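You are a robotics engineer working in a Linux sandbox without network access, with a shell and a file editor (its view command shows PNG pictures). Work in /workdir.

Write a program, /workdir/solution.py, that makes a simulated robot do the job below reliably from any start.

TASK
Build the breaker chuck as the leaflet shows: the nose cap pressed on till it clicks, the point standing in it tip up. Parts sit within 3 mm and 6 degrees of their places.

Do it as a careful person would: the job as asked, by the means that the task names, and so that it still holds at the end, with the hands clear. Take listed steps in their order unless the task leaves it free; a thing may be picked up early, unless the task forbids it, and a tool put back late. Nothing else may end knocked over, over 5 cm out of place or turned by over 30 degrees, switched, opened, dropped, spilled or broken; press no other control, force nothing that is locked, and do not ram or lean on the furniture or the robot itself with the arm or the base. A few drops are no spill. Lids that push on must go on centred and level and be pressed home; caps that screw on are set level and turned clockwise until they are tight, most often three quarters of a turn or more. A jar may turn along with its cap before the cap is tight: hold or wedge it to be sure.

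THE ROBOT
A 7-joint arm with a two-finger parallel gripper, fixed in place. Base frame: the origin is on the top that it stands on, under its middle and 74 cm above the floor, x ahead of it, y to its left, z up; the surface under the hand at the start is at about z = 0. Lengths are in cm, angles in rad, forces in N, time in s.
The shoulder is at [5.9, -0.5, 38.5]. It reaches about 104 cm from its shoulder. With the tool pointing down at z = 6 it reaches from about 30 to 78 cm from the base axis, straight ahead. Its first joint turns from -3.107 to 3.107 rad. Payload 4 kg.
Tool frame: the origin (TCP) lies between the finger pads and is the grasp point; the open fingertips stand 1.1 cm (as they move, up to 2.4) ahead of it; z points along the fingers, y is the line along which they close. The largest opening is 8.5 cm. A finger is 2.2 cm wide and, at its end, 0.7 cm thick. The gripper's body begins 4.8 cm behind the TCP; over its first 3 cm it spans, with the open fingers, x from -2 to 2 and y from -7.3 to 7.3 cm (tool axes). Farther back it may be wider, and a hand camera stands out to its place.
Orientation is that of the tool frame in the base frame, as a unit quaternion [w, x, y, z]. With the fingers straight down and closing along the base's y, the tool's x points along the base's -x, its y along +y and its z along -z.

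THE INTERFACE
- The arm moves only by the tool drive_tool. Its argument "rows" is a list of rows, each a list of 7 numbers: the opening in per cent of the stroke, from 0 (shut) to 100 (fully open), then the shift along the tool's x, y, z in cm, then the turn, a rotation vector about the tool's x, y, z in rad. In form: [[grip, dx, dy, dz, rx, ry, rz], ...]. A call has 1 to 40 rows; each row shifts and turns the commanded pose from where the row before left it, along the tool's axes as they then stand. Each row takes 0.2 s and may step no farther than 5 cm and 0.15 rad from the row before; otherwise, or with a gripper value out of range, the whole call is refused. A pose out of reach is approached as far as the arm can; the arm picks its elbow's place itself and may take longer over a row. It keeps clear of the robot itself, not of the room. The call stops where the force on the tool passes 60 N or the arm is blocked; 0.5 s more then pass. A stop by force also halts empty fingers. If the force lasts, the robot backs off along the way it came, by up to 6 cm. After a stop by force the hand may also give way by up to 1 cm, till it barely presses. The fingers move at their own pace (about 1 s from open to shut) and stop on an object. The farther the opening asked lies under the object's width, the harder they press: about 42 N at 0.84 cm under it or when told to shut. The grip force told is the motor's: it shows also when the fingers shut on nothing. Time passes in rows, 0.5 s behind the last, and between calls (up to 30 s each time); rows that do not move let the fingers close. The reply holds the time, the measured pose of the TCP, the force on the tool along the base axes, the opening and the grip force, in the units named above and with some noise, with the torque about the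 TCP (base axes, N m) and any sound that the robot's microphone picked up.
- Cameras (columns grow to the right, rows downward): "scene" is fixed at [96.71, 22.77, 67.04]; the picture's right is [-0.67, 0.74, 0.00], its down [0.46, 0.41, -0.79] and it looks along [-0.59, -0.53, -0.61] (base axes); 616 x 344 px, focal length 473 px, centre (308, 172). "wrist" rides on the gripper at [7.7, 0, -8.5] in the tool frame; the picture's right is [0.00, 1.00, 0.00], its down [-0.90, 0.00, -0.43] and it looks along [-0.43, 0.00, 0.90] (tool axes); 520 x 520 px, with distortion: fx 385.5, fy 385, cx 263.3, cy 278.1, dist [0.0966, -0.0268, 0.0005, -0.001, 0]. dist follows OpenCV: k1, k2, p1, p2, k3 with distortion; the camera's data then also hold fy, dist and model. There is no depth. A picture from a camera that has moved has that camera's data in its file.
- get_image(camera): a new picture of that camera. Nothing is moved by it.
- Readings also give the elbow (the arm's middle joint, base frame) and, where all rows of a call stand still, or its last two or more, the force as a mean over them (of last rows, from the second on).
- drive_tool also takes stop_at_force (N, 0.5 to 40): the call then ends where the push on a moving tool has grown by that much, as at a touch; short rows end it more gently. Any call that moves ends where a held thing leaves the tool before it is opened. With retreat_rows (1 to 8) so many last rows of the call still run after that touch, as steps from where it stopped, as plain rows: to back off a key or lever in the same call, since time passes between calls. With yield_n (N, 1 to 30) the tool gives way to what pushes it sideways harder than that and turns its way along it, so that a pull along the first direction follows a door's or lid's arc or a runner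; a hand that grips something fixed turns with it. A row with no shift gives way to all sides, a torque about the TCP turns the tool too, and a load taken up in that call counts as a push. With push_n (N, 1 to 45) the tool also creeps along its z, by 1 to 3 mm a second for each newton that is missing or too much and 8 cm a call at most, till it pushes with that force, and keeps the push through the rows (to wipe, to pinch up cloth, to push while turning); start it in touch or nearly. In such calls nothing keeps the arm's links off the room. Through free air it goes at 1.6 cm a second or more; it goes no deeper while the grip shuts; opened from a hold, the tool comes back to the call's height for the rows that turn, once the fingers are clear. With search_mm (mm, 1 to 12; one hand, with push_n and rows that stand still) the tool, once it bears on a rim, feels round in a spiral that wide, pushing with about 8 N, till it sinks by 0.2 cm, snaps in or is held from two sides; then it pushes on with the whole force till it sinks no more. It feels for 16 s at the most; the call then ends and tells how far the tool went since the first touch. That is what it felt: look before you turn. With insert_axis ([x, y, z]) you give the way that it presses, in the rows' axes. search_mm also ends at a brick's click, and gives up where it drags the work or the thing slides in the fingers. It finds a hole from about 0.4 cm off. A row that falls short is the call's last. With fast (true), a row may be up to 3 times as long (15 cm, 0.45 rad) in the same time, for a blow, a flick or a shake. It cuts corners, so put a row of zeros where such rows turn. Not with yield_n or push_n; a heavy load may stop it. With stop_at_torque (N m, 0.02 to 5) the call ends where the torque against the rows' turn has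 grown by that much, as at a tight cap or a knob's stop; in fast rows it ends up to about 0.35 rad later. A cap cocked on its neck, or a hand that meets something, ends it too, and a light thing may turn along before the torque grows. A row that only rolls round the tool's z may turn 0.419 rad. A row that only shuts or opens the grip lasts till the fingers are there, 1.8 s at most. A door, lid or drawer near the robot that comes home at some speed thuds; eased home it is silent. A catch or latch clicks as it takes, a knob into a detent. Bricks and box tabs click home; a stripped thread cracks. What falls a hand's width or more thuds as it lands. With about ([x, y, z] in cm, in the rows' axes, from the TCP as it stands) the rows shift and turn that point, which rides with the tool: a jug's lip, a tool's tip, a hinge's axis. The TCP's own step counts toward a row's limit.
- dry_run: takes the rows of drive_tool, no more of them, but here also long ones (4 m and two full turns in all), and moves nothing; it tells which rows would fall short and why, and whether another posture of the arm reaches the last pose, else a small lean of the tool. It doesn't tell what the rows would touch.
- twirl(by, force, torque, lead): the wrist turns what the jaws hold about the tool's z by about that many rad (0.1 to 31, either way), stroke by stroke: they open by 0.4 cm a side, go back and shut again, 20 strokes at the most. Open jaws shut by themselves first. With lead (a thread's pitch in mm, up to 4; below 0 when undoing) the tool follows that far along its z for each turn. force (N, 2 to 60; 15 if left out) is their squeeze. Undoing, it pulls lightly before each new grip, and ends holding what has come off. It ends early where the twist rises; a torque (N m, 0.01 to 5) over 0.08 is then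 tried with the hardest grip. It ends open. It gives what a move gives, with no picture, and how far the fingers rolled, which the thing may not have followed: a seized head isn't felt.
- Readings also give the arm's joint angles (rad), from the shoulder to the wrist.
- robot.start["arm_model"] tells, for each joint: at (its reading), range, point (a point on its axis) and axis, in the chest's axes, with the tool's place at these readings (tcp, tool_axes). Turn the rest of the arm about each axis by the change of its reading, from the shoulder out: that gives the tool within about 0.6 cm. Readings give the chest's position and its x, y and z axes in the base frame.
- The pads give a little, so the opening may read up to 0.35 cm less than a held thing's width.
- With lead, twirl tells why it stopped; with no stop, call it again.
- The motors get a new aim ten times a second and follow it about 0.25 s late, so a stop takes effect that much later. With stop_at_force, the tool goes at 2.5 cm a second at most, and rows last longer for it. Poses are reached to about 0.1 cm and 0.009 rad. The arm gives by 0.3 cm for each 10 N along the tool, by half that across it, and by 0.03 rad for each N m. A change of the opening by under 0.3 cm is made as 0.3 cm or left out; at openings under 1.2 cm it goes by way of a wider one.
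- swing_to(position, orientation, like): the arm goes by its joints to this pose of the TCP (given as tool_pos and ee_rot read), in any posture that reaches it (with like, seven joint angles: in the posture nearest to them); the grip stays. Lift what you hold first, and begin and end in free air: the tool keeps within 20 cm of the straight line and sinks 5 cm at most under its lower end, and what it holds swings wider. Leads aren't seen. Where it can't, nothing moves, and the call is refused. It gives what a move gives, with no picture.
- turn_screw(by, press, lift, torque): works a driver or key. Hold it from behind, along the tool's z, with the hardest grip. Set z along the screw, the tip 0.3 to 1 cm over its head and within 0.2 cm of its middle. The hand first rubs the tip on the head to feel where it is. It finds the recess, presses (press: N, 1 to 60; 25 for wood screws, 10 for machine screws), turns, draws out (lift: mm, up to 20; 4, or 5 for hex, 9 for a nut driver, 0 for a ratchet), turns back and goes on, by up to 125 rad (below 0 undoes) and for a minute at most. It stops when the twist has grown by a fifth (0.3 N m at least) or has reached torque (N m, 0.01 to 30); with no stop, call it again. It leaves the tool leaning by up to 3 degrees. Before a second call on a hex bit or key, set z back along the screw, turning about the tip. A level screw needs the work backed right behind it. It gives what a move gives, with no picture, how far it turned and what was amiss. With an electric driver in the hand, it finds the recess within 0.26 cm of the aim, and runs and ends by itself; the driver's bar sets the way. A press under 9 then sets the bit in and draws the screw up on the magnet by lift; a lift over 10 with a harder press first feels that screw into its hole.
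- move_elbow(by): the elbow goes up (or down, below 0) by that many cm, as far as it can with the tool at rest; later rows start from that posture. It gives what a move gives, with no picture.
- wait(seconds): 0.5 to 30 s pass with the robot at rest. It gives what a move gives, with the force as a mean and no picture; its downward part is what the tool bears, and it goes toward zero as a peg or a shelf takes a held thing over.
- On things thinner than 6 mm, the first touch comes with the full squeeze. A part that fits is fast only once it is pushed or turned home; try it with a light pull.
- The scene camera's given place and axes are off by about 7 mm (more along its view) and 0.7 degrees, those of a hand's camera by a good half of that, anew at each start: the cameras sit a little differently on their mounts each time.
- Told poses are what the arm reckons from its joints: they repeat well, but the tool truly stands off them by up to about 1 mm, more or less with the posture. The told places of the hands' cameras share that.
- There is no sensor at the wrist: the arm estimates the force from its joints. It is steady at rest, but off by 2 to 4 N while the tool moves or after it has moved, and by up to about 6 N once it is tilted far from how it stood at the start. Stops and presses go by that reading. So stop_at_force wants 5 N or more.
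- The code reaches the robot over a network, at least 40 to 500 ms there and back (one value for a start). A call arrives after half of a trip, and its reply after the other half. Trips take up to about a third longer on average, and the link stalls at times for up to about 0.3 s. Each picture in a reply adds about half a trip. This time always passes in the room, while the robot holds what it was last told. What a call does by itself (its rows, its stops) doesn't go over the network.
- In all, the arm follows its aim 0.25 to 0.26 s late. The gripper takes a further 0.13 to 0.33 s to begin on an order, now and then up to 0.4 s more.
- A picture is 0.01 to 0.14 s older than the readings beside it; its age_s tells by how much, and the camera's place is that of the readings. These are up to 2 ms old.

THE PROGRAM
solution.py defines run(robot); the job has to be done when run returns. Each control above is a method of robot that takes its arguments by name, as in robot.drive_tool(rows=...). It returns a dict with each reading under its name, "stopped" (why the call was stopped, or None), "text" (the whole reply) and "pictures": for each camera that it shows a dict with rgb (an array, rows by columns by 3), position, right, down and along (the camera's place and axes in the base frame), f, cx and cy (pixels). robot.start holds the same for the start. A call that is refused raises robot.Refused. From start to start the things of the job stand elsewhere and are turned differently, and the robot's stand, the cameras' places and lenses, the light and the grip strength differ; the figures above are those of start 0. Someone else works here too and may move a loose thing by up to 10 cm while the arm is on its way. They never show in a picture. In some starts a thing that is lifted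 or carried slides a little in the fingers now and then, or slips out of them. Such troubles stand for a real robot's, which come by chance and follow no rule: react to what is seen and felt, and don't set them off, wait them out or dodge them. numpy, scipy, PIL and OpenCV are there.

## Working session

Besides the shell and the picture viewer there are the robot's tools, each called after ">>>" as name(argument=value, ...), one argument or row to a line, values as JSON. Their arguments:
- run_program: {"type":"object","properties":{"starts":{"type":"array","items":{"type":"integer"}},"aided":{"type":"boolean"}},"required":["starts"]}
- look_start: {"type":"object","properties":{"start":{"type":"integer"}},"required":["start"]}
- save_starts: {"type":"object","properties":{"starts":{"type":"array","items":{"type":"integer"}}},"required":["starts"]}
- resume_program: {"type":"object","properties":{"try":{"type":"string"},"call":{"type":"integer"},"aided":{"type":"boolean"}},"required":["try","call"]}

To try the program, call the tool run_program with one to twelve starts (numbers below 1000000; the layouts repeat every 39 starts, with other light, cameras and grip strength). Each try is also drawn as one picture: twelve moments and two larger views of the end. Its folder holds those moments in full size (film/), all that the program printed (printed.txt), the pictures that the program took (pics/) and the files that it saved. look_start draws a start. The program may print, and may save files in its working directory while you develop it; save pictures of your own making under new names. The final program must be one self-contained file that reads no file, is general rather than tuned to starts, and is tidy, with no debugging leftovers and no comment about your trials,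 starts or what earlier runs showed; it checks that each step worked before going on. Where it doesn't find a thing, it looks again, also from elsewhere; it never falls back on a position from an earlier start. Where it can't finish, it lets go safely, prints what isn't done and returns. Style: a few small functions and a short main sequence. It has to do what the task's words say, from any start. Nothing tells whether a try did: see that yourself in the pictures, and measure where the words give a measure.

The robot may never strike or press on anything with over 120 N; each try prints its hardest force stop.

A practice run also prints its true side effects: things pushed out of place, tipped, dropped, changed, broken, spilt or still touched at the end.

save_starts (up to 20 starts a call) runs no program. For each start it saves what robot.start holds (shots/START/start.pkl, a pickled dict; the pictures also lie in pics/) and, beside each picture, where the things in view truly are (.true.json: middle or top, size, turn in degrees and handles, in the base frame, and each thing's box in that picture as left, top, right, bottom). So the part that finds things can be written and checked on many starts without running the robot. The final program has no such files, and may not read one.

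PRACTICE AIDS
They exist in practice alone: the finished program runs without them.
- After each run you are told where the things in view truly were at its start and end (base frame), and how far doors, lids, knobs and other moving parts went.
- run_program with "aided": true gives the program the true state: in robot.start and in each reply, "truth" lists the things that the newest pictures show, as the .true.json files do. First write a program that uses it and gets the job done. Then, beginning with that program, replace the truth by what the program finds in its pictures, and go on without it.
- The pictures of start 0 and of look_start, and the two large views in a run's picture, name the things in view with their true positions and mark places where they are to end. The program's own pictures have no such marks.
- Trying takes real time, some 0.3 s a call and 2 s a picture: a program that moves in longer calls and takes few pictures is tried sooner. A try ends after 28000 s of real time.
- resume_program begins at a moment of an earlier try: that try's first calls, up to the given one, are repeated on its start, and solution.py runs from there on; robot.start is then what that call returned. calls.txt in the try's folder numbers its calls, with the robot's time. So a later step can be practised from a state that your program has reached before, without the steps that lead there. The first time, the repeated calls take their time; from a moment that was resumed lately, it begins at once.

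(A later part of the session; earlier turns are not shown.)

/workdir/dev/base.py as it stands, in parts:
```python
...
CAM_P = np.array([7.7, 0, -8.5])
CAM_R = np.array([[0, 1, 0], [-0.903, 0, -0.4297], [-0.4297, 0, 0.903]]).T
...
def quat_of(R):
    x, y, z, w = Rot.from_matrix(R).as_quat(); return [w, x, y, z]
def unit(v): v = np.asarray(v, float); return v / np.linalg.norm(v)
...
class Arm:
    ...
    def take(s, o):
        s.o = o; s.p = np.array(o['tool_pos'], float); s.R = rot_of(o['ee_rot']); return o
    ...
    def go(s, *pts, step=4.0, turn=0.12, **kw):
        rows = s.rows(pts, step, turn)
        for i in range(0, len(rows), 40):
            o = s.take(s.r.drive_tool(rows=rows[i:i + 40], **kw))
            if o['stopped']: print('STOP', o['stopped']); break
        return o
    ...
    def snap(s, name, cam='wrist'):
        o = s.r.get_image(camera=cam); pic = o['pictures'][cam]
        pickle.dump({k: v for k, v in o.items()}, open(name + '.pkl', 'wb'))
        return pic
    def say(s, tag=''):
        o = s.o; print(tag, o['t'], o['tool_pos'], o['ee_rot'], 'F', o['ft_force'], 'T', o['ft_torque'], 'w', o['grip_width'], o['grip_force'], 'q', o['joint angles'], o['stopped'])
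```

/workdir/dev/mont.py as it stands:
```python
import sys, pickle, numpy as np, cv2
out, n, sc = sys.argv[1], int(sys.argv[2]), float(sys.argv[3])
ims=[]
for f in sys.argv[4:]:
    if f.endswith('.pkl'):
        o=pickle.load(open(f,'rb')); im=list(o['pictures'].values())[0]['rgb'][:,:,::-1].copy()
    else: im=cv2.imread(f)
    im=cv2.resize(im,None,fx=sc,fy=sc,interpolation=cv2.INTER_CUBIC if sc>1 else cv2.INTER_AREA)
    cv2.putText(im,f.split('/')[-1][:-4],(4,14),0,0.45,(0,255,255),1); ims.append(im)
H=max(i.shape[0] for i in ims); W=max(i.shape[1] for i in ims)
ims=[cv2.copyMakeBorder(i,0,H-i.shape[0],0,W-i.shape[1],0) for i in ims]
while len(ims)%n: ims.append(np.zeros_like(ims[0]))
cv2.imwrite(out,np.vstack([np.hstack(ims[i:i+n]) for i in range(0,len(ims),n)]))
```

View /workdir/view/a.png

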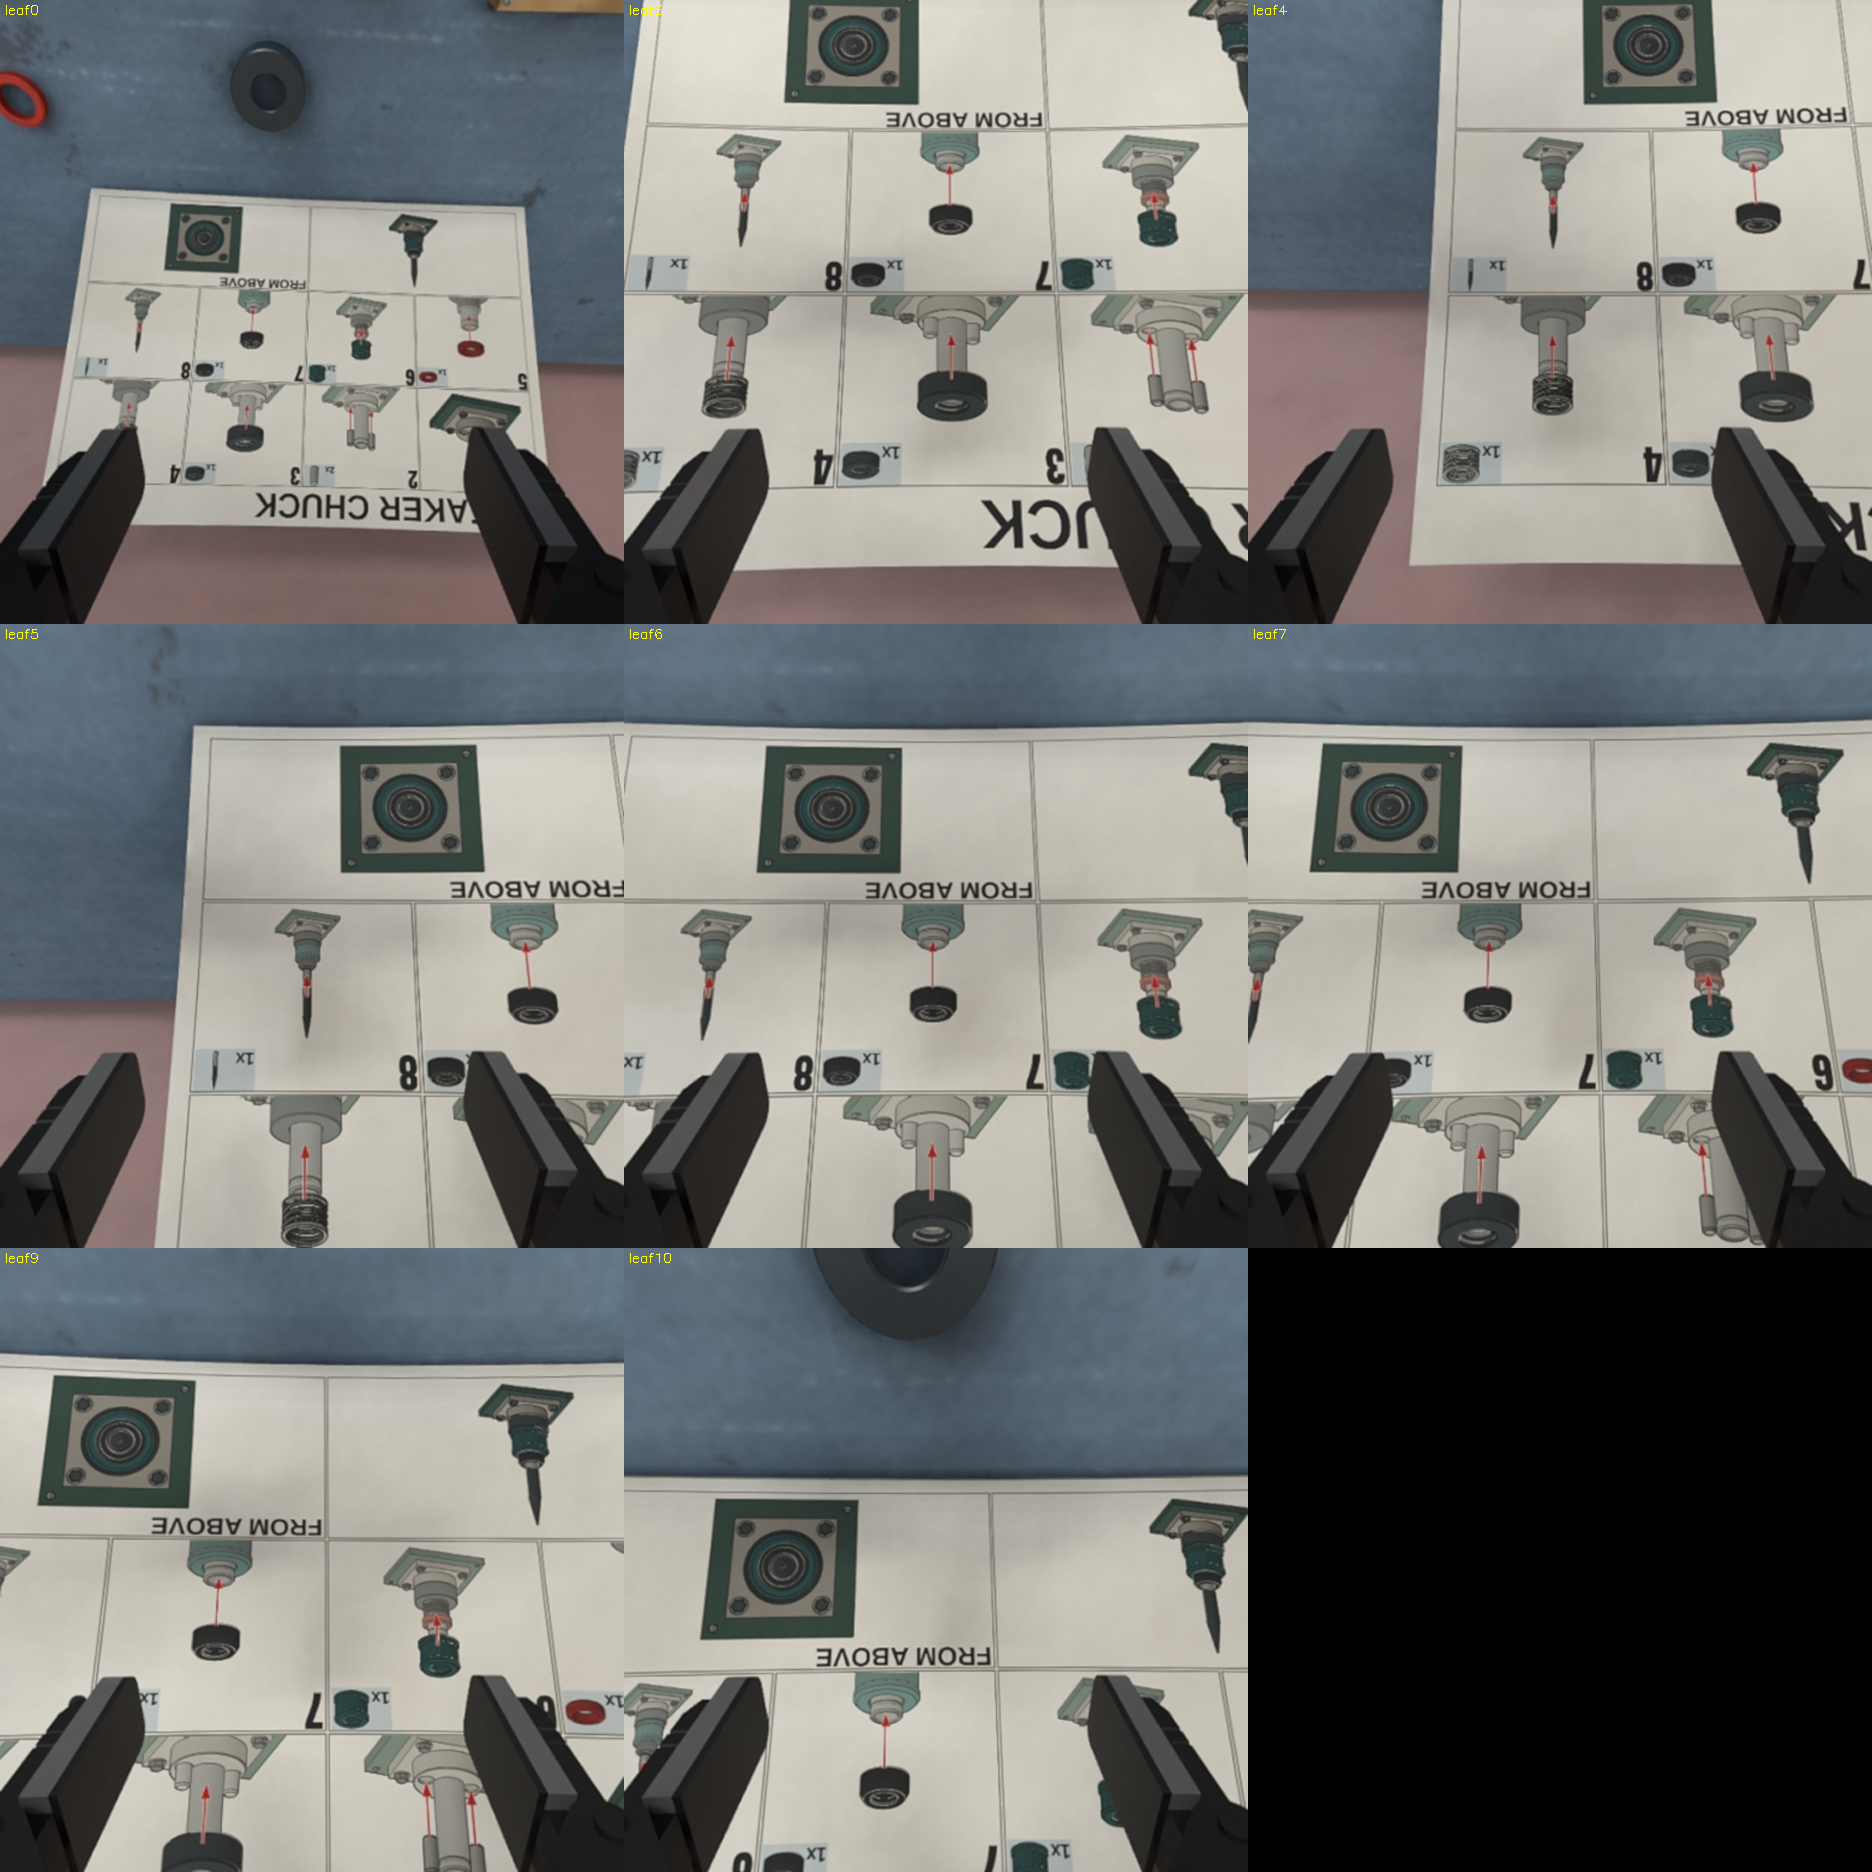

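```bash
cd /workdir; cat >> dev/base.py <<'E'

def skew(a): return np.array([[0, -a[2], a[1]], [a[2], 0, -a[0]], [-a[1], a[0], 0]])
class Kin:
    def __init__(s, start):
        m = start['arm_model']; C = np.array(start['chest axes']).T; c = np.array(start['chest position'])
        s.at = np.array(m['at']); s.lim = np.array(m['range'])
        s.pt = np.array(m['point']) @ C.T + c; s.ax = np.array([unit(a) for a in np.array(m['axis']) @ C.T])
        s.tcp = C @ m['tcp'] + c; s.R0 = Rot.from_matrix(C @ np.array(m['tool_axes']).T).as_matrix()
        s.K = [skew(a) for a in s.ax]; s.K2 = [k @ k for k in s.K]
    def fk(s, q):
        R, t = np.eye(3), np.zeros(3); P, A = [], []
        for i, d in enumerate(q - s.at):
            P.append(R @ s.pt[i] + t); A.append(R @ s.ax[i])
            R = R @ (np.eye(3) + np.sin(d) * s.K[i] + (1 - np.cos(d)) * s.K2[i]); t = P[-1] - R @ s.pt[i]
        return R @ s.tcp + t, R @ s.R0, np.array(P), np.array(A)
    def ik(s, p, R, q=None):
        if q is None:
            w = p - 31 * R[:, 2] - s.pt[0]; az = np.arctan2(w[1], w[0])
            yaw = np.arctan2(R[1, 0], R[0, 0]); q = np.array([az, .6, 0, 1.3, 0, 1.2, (yaw - az + np.pi) % (2 * np.pi) - np.pi])
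        q = np.array(q, float); W = np.array([1, 1, .1, 1, 1, 1, 1])
        for _ in range(60):
            t, Q, P, A = s.fk(q); e = np.r_[(p - t) / 30, Rot.from_matrix(R @ Q.T).as_rotvec()]
            if np.abs(e).max() < 1e-3: return q
            J = np.vstack([np.cross(A, t - P).T / 30, A.T]) * W
            d = W * (J.T @ np.linalg.solve(J @ J.T + 1e-3 * np.eye(6), e)); q = np.clip(q + d * min(1, .4 / np.abs(d).max()), s.lim[:, 0], s.lim[:, 1])
        return None
def swing(a, kin, p, R):
    q = kin.ik(np.asarray(p, float), R)
    if q is None: print('no ik', p); return False
    try:
        a.take(a.r.swing_to(position=[float(x) for x in p], orientation=[float(x) for x in quat_of(R)], like=[float(x) for x in q]))
    except a.r.Refused as e:
        print('refused', e); return False
    return True
def tool(yaw, tilt=0.0):
    """x towards yaw; tilt>0 leans the fingers towards +x (camera on top)."""
    c, s = np.cos(yaw), np.sin(yaw)
    return np.array([[c, s, 0], [s, -c, 0], [0, 0, -1.]]).T @ Rot.from_rotvec([0, tilt, 0]).as_matrix()
E
cat > dev/e2.py <<'E'
def run(robot):
    a = Arm(robot); kin = Kin(robot.start)
    c = np.array([50, -20, 5.]); k = 0
    swing(a, kin, [48, -20, 33], tool(np.radians(-100))); a.say('sw')
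    for yaw in (-150, -100, -50, 0, 50, 95, 140):
        for tilt, dist in ((25, 26), (-10, 24)):
            R = tool(np.radians(yaw), np.radians(tilt)); cam = R @ CAM_R
            p = c - dist * cam[:, 2] - R @ CAM_P + (cam[:, 1] * 1.5)
            if yaw in (0, -50) and tilt < 0: p = p + [0, 0, 4]
            a.go((p, R)); a.say(f'{k} {yaw} {tilt} {p.round(1)}'); a.snap(f'b{k:02d}'); k += 1
    R = tool(np.radians(95), np.radians(-35)); cam = R @ CAM_R
    p = c + [0, 0, 2] - 21 * cam[:, 2] - R @ CAM_P
    a.go((p, R)); a.say('side'); a.snap(f'b{k:02d}'); k += 1
    a.go((p + [0, 5, 15], None))
    c = np.array([70, -20.6, 8.]); p = c - 28 * cam[:, 2] - R @ CAM_P
    a.go((p + [0, 0, 10], R), (p, R)); a.say('rack'); a.snap('r0'); a.snap('h0', 'scene')
    c = np.array([67.5, -21, 3.]); p = c - 19 * cam[:, 2] - R @ CAM_P
    a.go((p, R)); a.say('rack'); a.snap('r1')
    for i, yaw in enumerate((48, 138, -42)):
        a.go((a.p + [0, 0, 3], None), ([62, -5, 22], tool(np.radians(48))), ([62, -5, 22], tool(np.radians(yaw))), ([62, -5, 8], tool(np.radians(yaw)))); a.say('hand'); a.snap(f'h{i+1}', 'scene')
        a.go(([62, -5, 22], None))
    a.go(([50, -10, 25], tool(np.radians(20))))
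    for t in robot.start['truth']:
        if t['size'][0] > 3 and t['size'][0] < 10:
            c = np.array(t['centre'])
            for j, (tilt, dist) in enumerate(((10, 17), (-25, 17))):
                R = tool(np.radians(-10 if c[0] < 40 else -160), np.radians(tilt)); cam = R @ CAM_R
                p = c - dist * cam[:, 2] - R @ CAM_P + cam[:, 1]
                if j == 0: a.go(([*a.p[:2], 24], None), ([*p[:2], 24], R))
                if c[0] > 40: p = p + [0, 0, 2]
                a.go((p, R)); a.say(t['name']); a.snap('p_' + t['name'].split()[0] + str(j))
E
cat dev/base.py dev/e2.py > solution.py
```

```text
(no output)
```

>>> run_program(
  starts=[0],
  aided=true,
)

```text
start 0: the program ran to its end; ended at 95 s after 72 calls; force stops 0; side effects: none; picture: runs/005_start0/film.png
truly, at the start (base frame, cm): locking roller middle [69.7, -20.6, 3.4], turned -171.0 degrees; locking roller middle [65.5, -21.3, 3.4], turned -171.0 degrees; locking ring middle [48.7, -32.3, 1.1], turned -19.0 degrees; coil spring middle [18.8, -28.6, 1.2], turned -153.0 degrees; buffer ring middle [28.8, -37.9, 0.6], turned -36.0 degrees; grip sleeve middle [27.1, -14.5, 2.0], turned -75.0 degrees; short breaker point middle [74.2, -19.9, 8.4], turned -171.0 degrees; rubber nose cap middle [29.3, -28.2, 0.9], turned -6.0 degrees; chuck leaflet middle [55.5, -51.1, 13.3], turned -171.0 degrees
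truly, at the end (base frame, cm): locking roller middle [69.7, -20.6, 3.4], turned -171.0 degrees; locking roller middle [65.5, -21.3, 3.4], turned -171.0 degrees; locking ring middle [48.7, -32.3, 1.1], turned -19.0 degrees; coil spring middle [18.8, -28.6, 1.2], turned -153.0 degrees; buffer ring middle [28.8, -37.9, 0.6], turned -36.0 degrees; grip sleeve middle [27.1, -14.5, 2.0], turned -75.0 degrees; short breaker point middle [74.2, -19.9, 8.4], turned -171.0 degrees; rubber nose cap middle [29.3, -28.2, 0.9], turned -6.0 degrees; chuck leaflet middle [55.5, -51.1, 13.3], turned -171.0 degrees
5] None
rack 47.3 [67.05, -15.65, 9.83] [0.221, 0.644, 0.703, -0.205] F [2.0, 0.6, -0.5] T [-0.05, 0.23, -0.18] w 8.51 0.1 q [-0.119, 1.133, -0.307, 1.25, 1.079, 1.077, 0.951] None
hand 51.3 [61.99, -4.98, 7.98] [-0.001, 0.914, 0.406, 0.001] F [0.4, 1.0, 0.9] T [-0.22, 0.18, -0.07] w 8.51 0.1 q [-0.347, 1.045, -0.482, 1.405, 0.569, 0.831, 0.52] None
hand 59.2 [62.02, -5.11, 8.09] [0.0, 0.357, 0.934, -0.001] F [0.3, 0.5, 0.4] T [-0.18, -0.07, -0.03] w 8.51 0.1 q [-0.492, 1.154, -0.806, 1.395, 0.915, 0.988, 1.883] None
hand 69.0 [61.95, -4.97, 8.04] [-0.002, 0.933, -0.36, 0.0] F [0.4, 0.4, 0.5] T [-0.03, -0.05, 0.08] w 8.51 0.1 q [-0.176, 0.986, -0.152, 1.415, 0.18, 0.754, -0.777] None
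locking ring 80.9 [50.93, -30.04, 22.65] [-0.084, -0.084, 0.993, -0.015] F [-1.0, 0.3, 0.1] T [-0.02, -0.06, -0.14] w 8.51 0.0 q [-1.007, 1.475, -1.861, 1.244, 1.574, 2.047, 3.061] None
locking ring 82.2 [49.77, -30.54, 19.55] [-0.009, -0.103, 0.995, -0.006] F [0.5, 1.8, 1.9] T [-0.25, 0.14, 0.1] w 8.51 0.0 q [-1.105, 1.642, -2.044, 1.45, 1.723, 2.049, 3.058] None
coil spring 84.5 [49.82, -30.5, 24.01] [-0.01, -0.103, 0.995, -0.006] F [-0.7, 0.1, 1.4] T [0.13, -0.06, 0.08] w 8.51 0.0 q [-1.105, 1.532, -2.021, 1.4, 1.62, 2.044, 3.058] None
coil spring 85.6 [49.82, -30.5, 24.01] [-0.01, -0.103, 0.995, -0.006] F [-0.9, 0.1, 1.2] T [0.15, -0.09, 0.08] w 8.51 0.1 q [-1.105, 1.532, -2.021, 1.4, 1.62, 2.044, 3.058] None
buffer ring 87.6 [49.68, -30.49, 23.99] [-0.01, -0.103, 0.995, -0.006] F [0.9, -0.3, 1.9] T [-0.02, 0.18, 0.08] w 8.51 0.1 q [-1.107, 1.536, -2.026, 1.405, 1.621, 2.047, 3.056] None
buffer ring 88.7 [49.68, -30.48, 23.99] [-0.01, -0.103, 0.995, -0.006] F [0.8, -0.3, 1.9] T [-0.02, 0.17, 0.08] w 8.51 0.0 q [-1.107, 1.536, -2.026, 1.405, 1.621, 2.047, 3.056] None
grip sleeve 90.8 [49.5, -30.3, 23.98] [-0.01, -0.111, 0.994, -0.006] F [0.8, 0.9, 0.6] T [-0.01, 0.0, -0.01] w 8.51 0.1 q [-1.11, 1.536, -2.026, 1.415, 1.616, 2.047, 3.061] None
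grip sleeve 91.8 [49.5, -30.3, 23.98] [-0.01, -0.111, 0.994, -0.006] F [0.9, 0.8, 0.5] T [0.01, 0.03, 0.0] w 8.51 0.0 q [-1.11, 1.536, -2.026, 1.415, 1.616, 2.047, 3.061] None
rubber nose cap 93.9 [49.22, -30.13, 23.86] [-0.01, -0.115, 0.993, -0.007] F [1.2, 0.4, 0.2] T [0.1, 0.17, 0.08] w 8.51 0.1 q [-1.115, 1.539, -2.026, 1.431, 1.613, 2.047, 3.06] None
rubber nose cap 95.0 [49.12, -30.06, 23.84] [-0.008, -0.119, 0.993, -0.009] F [0.9, 0.6, 0.0] T [-0.02, 0.18, 0.1] w 8.51 0.0 q [-1.119, 1.539, -2.026, 1.443, 1.613, 2.044, 3.06] None
```

```bash
cd /workdir; cut -c1-230 runs/005_start0/printed.txt | head -18; python dev/mont.py view/a.png 3 1.25 runs/005_start0/{b02,b03,b10,b14,r0,r1}.pkl; python - <<'E'
import pickle,cv2,numpy as np
ims=[]
for i in range(4):
    p=pickle.load(open(f'/workdir/runs/005_start0/h{i}.pkl','rb'))['pictures']['scene']['rgb'][:,:,::-1]
    ims.append(cv2.resize((255*(p[60:344,230:560]/255.)**0.7).astype(np.uint8),None,fx=2.2,fy=2.2,interpolation=cv2.INTER_CUBIC))
cv2.imwrite('/workdir/view/b.png',np.vstack([np.hstack(ims[:2]),np.hstack(ims[2:])]))
E
```

```text
sw 4.0 [47.99, -20.02, 32.99] [0.0, -0.642, 0.767, 0.001] F [0.6, -0.8, 0.1] T [0.14, 0.0, 0.09] w 8.51 0.1 q [-0.431, 0.436, 0.028, 1.55, -0.014, 1.159, -1.286] None
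0 -150 25 [ 54.1 -17.7  20.1] 6.5 [54.04, -17.66, 20.1] [-0.21, -0.252, 0.943, -0.058] F [0.3, 0.0, 0.3] T [-0.23, 0.14, -0.19] w 8.51 0.0 q [-0.019, 0.929, 0.349, 1.201, 0.033, 1.356, -2.354] None
1 -150 -10 [ 46.8 -21.8  18.4] 8.7 [46.89, -21.81, 18.36] [0.086, -0.258, 0.962, 0.024] F [0.7, 0.6, 2.0] T [-0.19, 0.24, 0.09] w 8.51 0.1 q [-0.586, 0.602, 0.021, 1.855, -0.295, 0.63, -1.78] None
2 -100 25 [ 50.8 -15.4  20.1] 11.5 [50.78, -15.4, 20.02] [-0.167, -0.629, 0.746, -0.142] F [0.2, 0.3, -0.5] T [-0.04, 0.16, -0.12] w 8.51 0.0 q [0.12, 0.677, 0.265, 1.751, 0.386, 0.805, -1.93] None
3 -100 -10 [ 49.4 -23.6  18.4] 13.6 [49.43, -23.46, 18.34] [0.069, -0.64, 0.763, 0.059] F [1.3, 0.8, 0.7] T [-0.12, 0.33, 0.05] w 8.51 0.1 q [-0.695, 0.742, -0.154, 1.567, -0.08, 0.915, -1.117] None
4 -50 25 [ 47.  -16.4  20.1] 16.3 [46.92, -16.45, 20.07] [0.091, 0.885, -0.412, 0.197] F [0.7, 0.5, 0.0] T [-0.17, 0.07, 0.02] w 8.51 0.1 q [0.079, 0.476, 0.367, 2.215, 0.654, 0.155, -1.285] None
5 -50 -10 [ 52.3 -22.8  22.4] 18.5 [52.3, -22.81, 22.38] [-0.037, 0.902, -0.423, -0.078] F [-0.7, 0.8, 0.3] T [-0.03, -0.03, 0.08] w 8.51 0.1 q [-0.656, 0.798, -0.3, 1.316, 0.148, 1.213, -0.513] None
6 0 25 [ 45.3 -20.   20.1] 21.1 [45.3, -19.99, 20.02] [0.0, 0.977, 0.002, 0.213] F [1.1, 0.2, 1.6] T [-0.01, 0.24, 0.1] w 8.51 0.0 q [-1.1, 0.552, -0.606, 2.187, 0.424, 0.14, 0.216] None
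7 0 -10 [ 53.6 -20.   22.4] 23.2 [53.6, -20.09, 22.48] [-0.001, 0.996, -0.002, -0.086] F [-0.1, 0.1, 0.0] T [-0.05, 0.22, 0.02] w 8.51 0.0 q [-0.609, 0.827, -0.469, 1.309, 0.4, 1.264, 0.086] None
8 50 25 [ 47.  -23.6  20.1] 25.9 [47.09, -23.62, 19.99] [-0.092, 0.883, 0.415, 0.198] F [1.2, 0.0, 1.4] T [-0.02, 0.22, 0.21] w 8.51 0.0 q [-1.382, 0.939, -1.007, 1.724, 0.436, 0.808, 1.211] None
9 50 -10 [ 52.3 -17.2  18.4] 28.1 [52.41, -17.17, 18.39] [0.036, 0.904, 0.419, -0.08] F [0.0, 0.0, -0.4] T [-0.08, -0.06, 0.0] w 8.51 0.2 q [-0.6, 0.826, -0.592, 1.548, 0.663, 1.075, 0.632] None
10 95 25 [ 50.4 -24.7  20.1] 30.7 [50.32, -24.73, 20.07] [-0.16, 0.66, 0.719, 0.147] F [-1.1, 1.5, 2.1] T [-0.28, -0.07, -0.04] w 8.51 0.2 q [-1.133, 1.138, -1.045, 1.229, 0.525, 1.389, 1.876] None
11 95 -10 [ 49.7 -16.4  18.4] 32.8 [49.68, -16.4, 18.31] [0.067, 0.674, 0.733, -0.06] F [1.5, 1.4, 1.1] T [-0.21, 0.33, 0.0] w 8.51 0.2 q [-0.737, 0.768, -0.766, 1.808, 0.911, 0.916, 1.15] None
12 140 25 [ 53.6 -23.   20.1] 35.4 [53.61, -22.9, 20.07] [-0.206, 0.332, 0.917, 0.076] F [-0.5, 0.6, -0.6] T [-0.18, 0.01, 0.16] w 8.51 0.1 q [-0.806, 1.237, -1.021, 0.867, 0.703, 1.768, 2.529] None
13 140 -10 [ 47.2 -17.7  18.4] 37.5 [47.26, -17.68, 18.32] [0.083, 0.342, 0.936, -0.033] F [0.7, -0.2, 1.1] T [0.06, 0.25, 0.03] w 8.51 0.1 q [-1.009, 0.805, -1.004, 1.965, 1.114, 0.845, 1.824] None
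side 39.9 [49.32, -12.94, 14.81] [0.224, 0.643, 0.704, -0.204] F [0.7, -0.8, 1.0] T [0.19, 0.16, 0.0] w 8.51 0.1 q [-0.112, 0.803, -0.33, 1.946, 1.21, 0.934, 0.522] None
rack 44.7 [68.86, -7.56, 19.15] [0.221, 0.645, 0.703, -0.205] F [0.9, 0.4, -0.3] T [-0.2, 0.12, -0.12] w 8.51 0.0 q [-0.009, 1.045, -0.386, 1.107, 0.984, 1.318, 1.035] None
rack 47.3 [67.05, -15.65, 9.83] [0.221, 0.644, 0.703, -0.205] F [2.0, 0.6, -0.5] T [-0.05, 0.23, -0.18] w 8.51 0.1 q [-0.119, 1.133, -0.307, 1.25, 1.079, 1.077, 0.951] None
```

View /workdir/view/a.png

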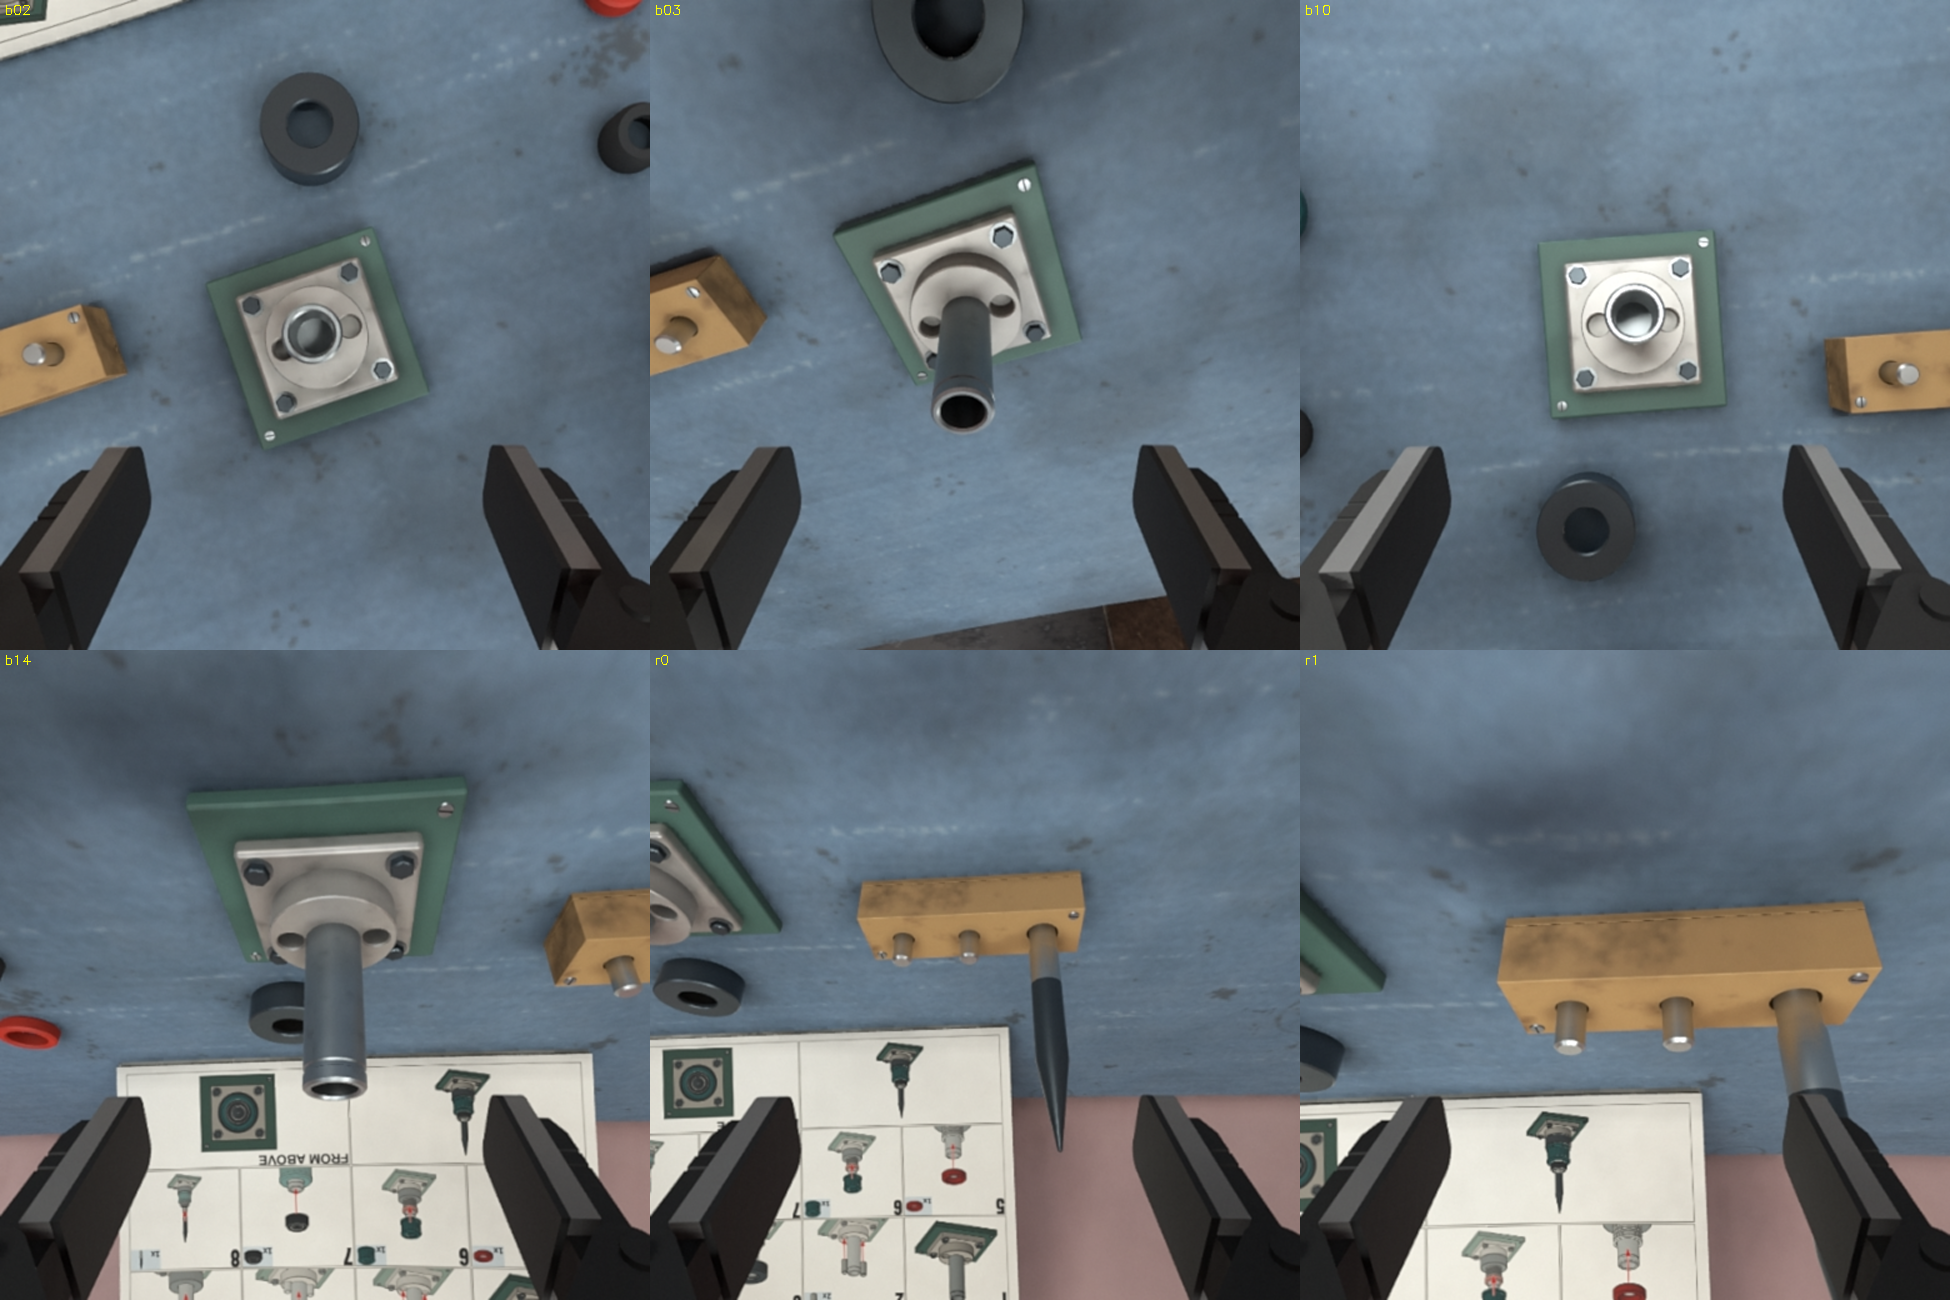

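View /workdir/view/b.png

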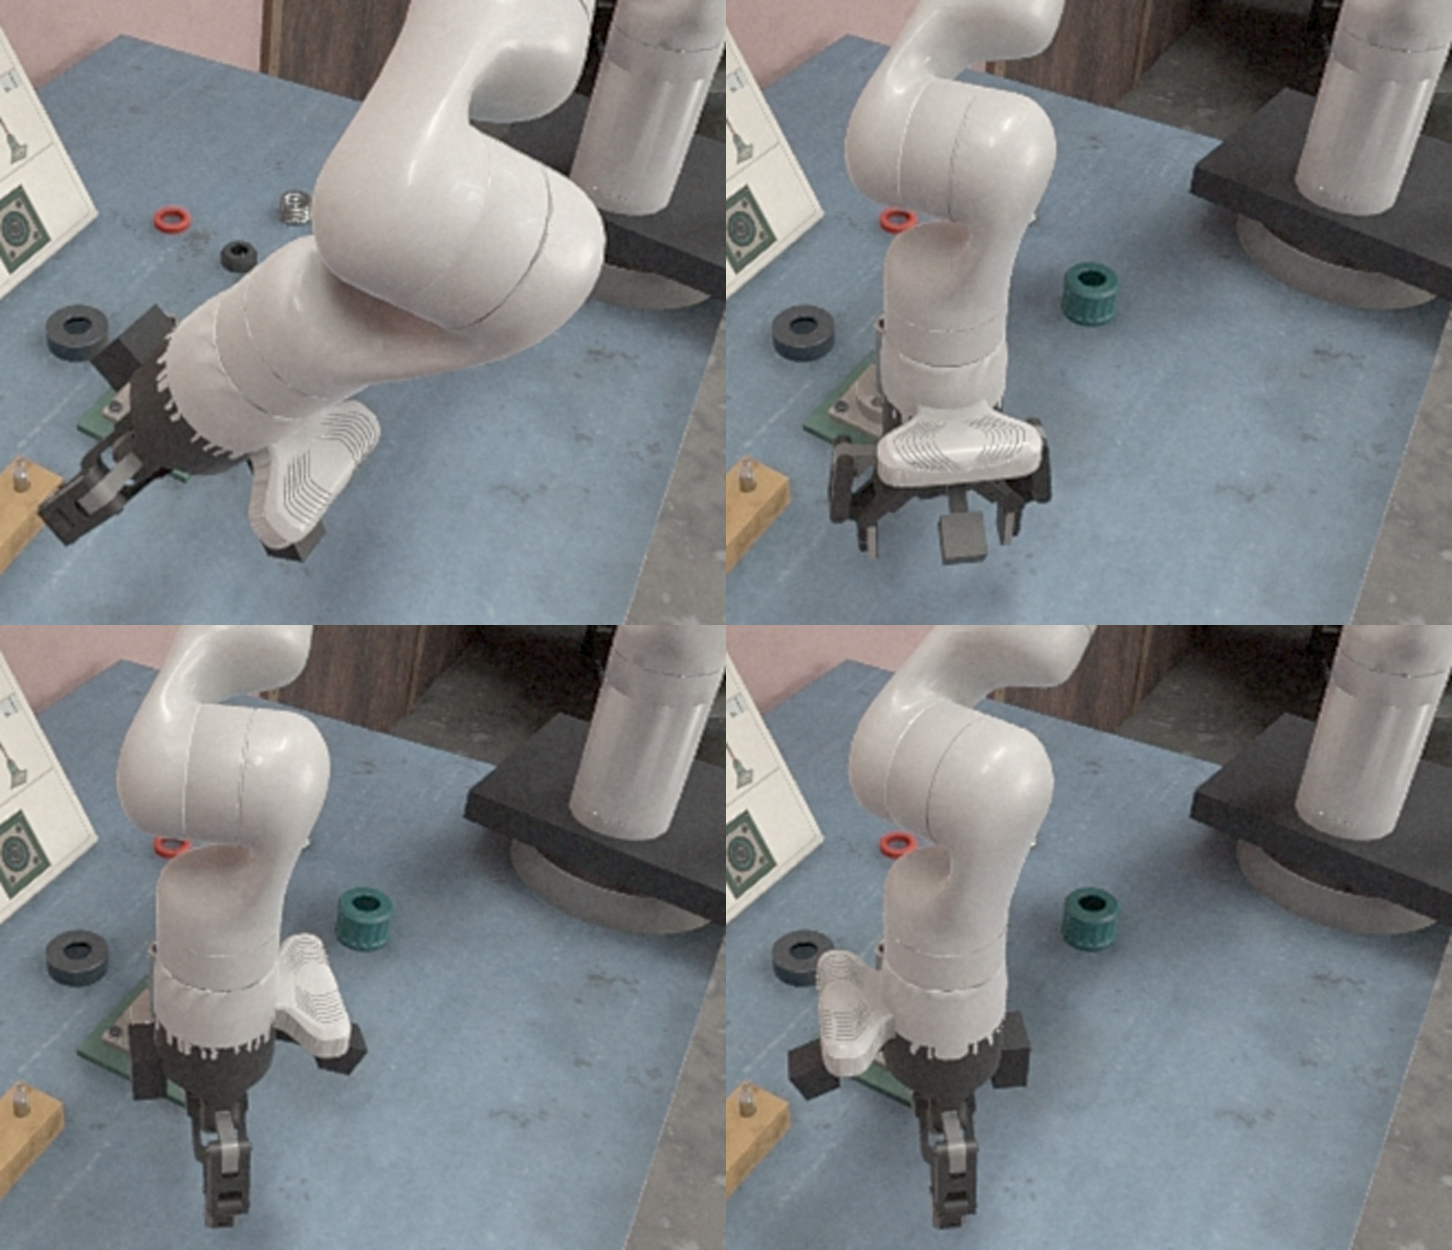

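```bash
cd /workdir; cat > dev/vis.py <<'E'
import numpy as np, cv2, pickle
from scipy.spatial.transform import Rotation as Rot
def unit(v): v = np.asarray(v, float); return v / np.linalg.norm(v, axis=-1, keepdims=True)
class View:
    def __init__(s, pic, fix=np.zeros(6)):
        s.R0 = Rot.from_matrix(np.array([pic['right'], pic['down'], pic['along']]).T).as_matrix(); s.p0 = np.array(pic['position'], float)
        s.f = np.array([pic['f'], pic.get('fy', pic['f'])]); s.c = np.array([pic['cx'], pic['cy']]); s.dist = np.array(pic.get('dist', np.zeros(5)), float)
        s.rgb = pic['rgb']; s.img = cv2.GaussianBlur(np.sqrt(pic['rgb'].astype(np.float32) / 255 + .02), (0, 0), .7); s.set(fix)
    def set(s, fix):
        s.p = s.p0 + s.R0 @ fix[:3]; s.R = s.R0 @ Rot.from_rotvec(fix[3:]).as_matrix()
    def project(s, P):
        Q = (P - s.p) @ s.R; z = np.maximum(Q[..., 2], 1e-3); x, y = Q[..., 0] / z, Q[..., 1] / z
        k1, k2, p1, p2, k3 = s.dist; r = np.minimum(x * x + y * y, 2); k = 1 + r * (k1 + r * (k2 + r * k3))
        return np.stack([x * k + 2 * p1 * x * y + p2 * (r + 2 * x * x), y * k + p1 * (r + 2 * y * y) + 2 * p2 * x * y], -1) * s.f + s.c
    def ray(s, uv):
        K = np.array([[s.f[0], 0, s.c[0]], [0, s.f[1], s.c[1]], [0, 0, 1]])
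        xy = cv2.undistortPoints(np.asarray(uv, float).reshape(-1, 1, 2), K, s.dist).reshape(-1, 2)
        return np.c_[xy, np.ones(len(xy))] @ s.R.T
    def at(s, uv, z):
        d = s.ray(uv); return s.p + d * ((z - s.p[2]) / d[:, 2:])
    def sample(s, uv, img=None):
        return cv2.remap(s.img if img is None else img, uv[..., 0].astype(np.float32), uv[..., 1].astype(np.float32), cv2.INTER_LINEAR, borderMode=cv2.BORDER_REPLICATE)
    def edges(s, P, T, w):
        uv = s.project(P); t = unit(s.project(P + .01 * T) - uv + 1e-9); n = t[:, ::-1] * [1, -1]
        o = np.arange(-w - 1.5, w + 1.6, .5)
        prof = sum(s.sample(uv[:, None] + o[:, None] * n[:, None] + k * t[:, None]) for k in (-1.5, 0, 1.5)) / 3
        g = np.linalg.norm(prof[:, 2:] - prof[:, :-2], axis=2); o = o[1:-1]
        peak = (g[:, 1:-1] >= g[:, 2:]) & (g[:, 1:-1] >= g[:, :-2])
        i = np.argmax(peak * g[:, 1:-1] * np.exp(-.5 * (o[1:-1] / w) ** 2), 1) + 1; k = np.arange(len(i))
        a, b, c = g[k, i - 1], g[k, i], g[k, i + 1]
        d = o[i] + .25 * np.clip((a - c) / np.minimum(a - 2 * b + c, -1e-6), -1, 1)
        ok = peak[k, i - 1] & (b > .012) & (uv > 4).all(1) & (uv < np.array(s.rgb.shape[1::-1]) - 5).all(1)
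        return uv + d[:, None] * n, n, ok * np.minimum(b / .04, 1)
def circle(c, r, n=36):
    a = np.arange(n) * 2 * np.pi / n; u = np.c_[np.cos(a), np.sin(a), 0 * a]
    return np.asarray(c) + r * u, np.cross([0, 0, 1], u)
def line(a, b, n=10):
    a, b = np.asarray(a, float), np.asarray(b, float)
    return a + np.linspace(.08, .92, n)[:, None] * (b - a), np.tile(unit(b - a), (n, 1))
def join(*parts): return np.vstack([p[0] for p in parts]), np.vstack([p[1] for p in parts])
def rect(hx, hy, z, n=10):
    c = [(hx, hy, z), (-hx, hy, z), (-hx, -hy, z), (hx, -hy, z)]
    return join(*[line(c[i], c[(i + 1) % 4], n) for i in range(4)])
def sides(eye, c, r, z0, z1, n=10):
    d = eye[:2] - np.asarray(c)[:2]; L = np.linalg.norm(d); a = np.arctan2(d[1], d[0]); b = np.arccos(min(r / L, 1))
    return join(*[line([c[0] + r * np.cos(t), c[1] + r * np.sin(t), z0], [c[0] + r * np.cos(t), c[1] + r * np.sin(t), z1], n) for t in (a + b, a - b)])
def behind(eye, P, c, r, z0, z1):
    zs = np.linspace(z0, z1, 16); t = (zs[:, None] - eye[2]) / (P[:, 2] - eye[2])
    q = eye[:2] + t[..., None] * (P[:, :2] - eye[:2])
    return ((np.linalg.norm(q - np.asarray(c)[:2], axis=2) < r) & (t < .985) & (t > 0)).any(0)
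def rz(a): return Rot.from_rotvec([0, 0, a]).as_matrix()
def load(f): return list(pickle.load(open(f, 'rb'))['pictures'].values())[0]
def draw(v, P, sc=3, box=None, col=(0, 255, 0), im=None):
    if im is None: im = cv2.resize(v.rgb[:, :, ::-1], None, fx=sc, fy=sc, interpolation=cv2.INTER_CUBIC)
    for u in (v.project(P) + .5) * sc - .5:
        if np.abs(u).max() < 1e4: cv2.circle(im, (int(round(u[0])), int(round(u[1]))), 1, col, -1)
    return im
def crop(im, v, c, h, sc=3):
    u = (v.project(np.asarray(c, float)) * sc).astype(int); im = cv2.copyMakeBorder(im, 2*h, 2*h, 2*h, 2*h, 0); u = np.clip(u + 2*h, h, np.array(im.shape[1::-1]) - h)
    return im[u[1] - h:u[1] + h, u[0] - h:u[0] + h]
E
cat > dev/m1.py <<'E'
from vis import *
from scipy.optimize import least_squares
V = [View(load(f'runs/005_start0/b{i:02d}.pkl')) for i in range(15)]
names = 'x y yaw a1 h1 a2 h2 r3 h3 d4 r4 r5 h5 r6 r7'.split()
x = np.r_[np.zeros(6), 50, -20, np.radians(9), 5.5, .8, 3.85, 1.4, 3., 3., 2.1, .72, 1.22, 11.3, .98, 1.22]
def model(v, x):
    cx, cy, yaw, a1, h1, a2, h2, r3, h3, d4, r4, r5, h5, r6, r7 = x[6:21]
    R = rz(yaw); c = np.array([cx, cy, 0]); eye = (v.p - c) @ R
    parts = [rect(a1, a1, h1), rect(a2, a2, h2), circle([0, 0, h3], r3), circle([d4, 0, h3], r4, 16), circle([-d4, 0, h3], r4, 16), circle([0, 0, h5], r5), circle([0, 0, h5], r6), sides(eye, [0, 0], r7, h3 + 1, h5 - 1.5)]
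    P, T = join(*parts); g = np.concatenate([[i] * len(p[0]) for i, p in enumerate(parts)])
    vis = ~(behind(eye, P, [0, 0], 1.45, 3, 11.5) & (g < 5)) & ~(behind(eye, P, [0, 0], 3.1, 1.4, 3) & (g < 2)) & ((g < 7) | (np.hypot(*eye[:2]) > 5))
    return P @ R.T + c, T @ R.T, vis, g
NV = len(V)
x = np.r_[x, np.zeros(3 * NV)]
def setv(x):
    for i, v in enumerate(V):
        v.set(x[:6]); v.p = v.p + x[21 + 3 * i:24 + 3 * i]
for it, w in enumerate((10, 8, 6, 4, 3, 2, 2, 1.5)):
    setv(x); obs = []
    for v in V:
        P, T, vis, g = model(v, x); uv, n, wt = v.edges(P, T, w); obs.append((uv, n, wt * vis))
    free = np.arange(len(x)) if it >= 1 else np.arange(9)
    def res(y):
        z = x.copy(); z[free] = y; setv(z)
        return np.concatenate([((v.project(model(v, z)[0]) - uv) * n).sum(1) * wt for v, (uv, n, wt) in zip(V, obs)] + [z[21:] / .05 * .5])
    r = least_squares(res, x[free], loss='cauchy', f_scale=w / 4, max_nfev=6); x[free] = r.x
    print(w, np.median(np.abs(r.fun[r.fun != 0])).round(3), x[:3].round(3), np.degrees(x[3:6]).round(2), {k: round(float(a), 3) for k, a in zip(names, x[6:21])})
print(x[21:].reshape(-1, 3).round(3)); np.save('dev/fix0.npy', x)
setv(x); ims = []
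for i in (2, 3, 10, 14):
    P, T, vis, g = model(V[i], x); ims.append(crop(draw(V[i], P[vis], 4), V[i], [50, -20, 5], 450, 4))
cv2.imwrite('view/a.png', np.vstack([np.hstack(ims[:2]), np.hstack(ims[2:])]))
E
time PYTHONPATH=dev python dev/m1.py
```

```text
Traceback (most recent call last):
  File "/workdir/dev/m1.py", line 1, in <module>
    from vis import *
  File "/workdir/dev/vis.py", line 1, in <module>
    import numpy as np, cv2, pickle
ModuleNotFoundError: No module named 'cv2'

real	0m0.244s
user	0m0.181s
sys	0m0.047s
```

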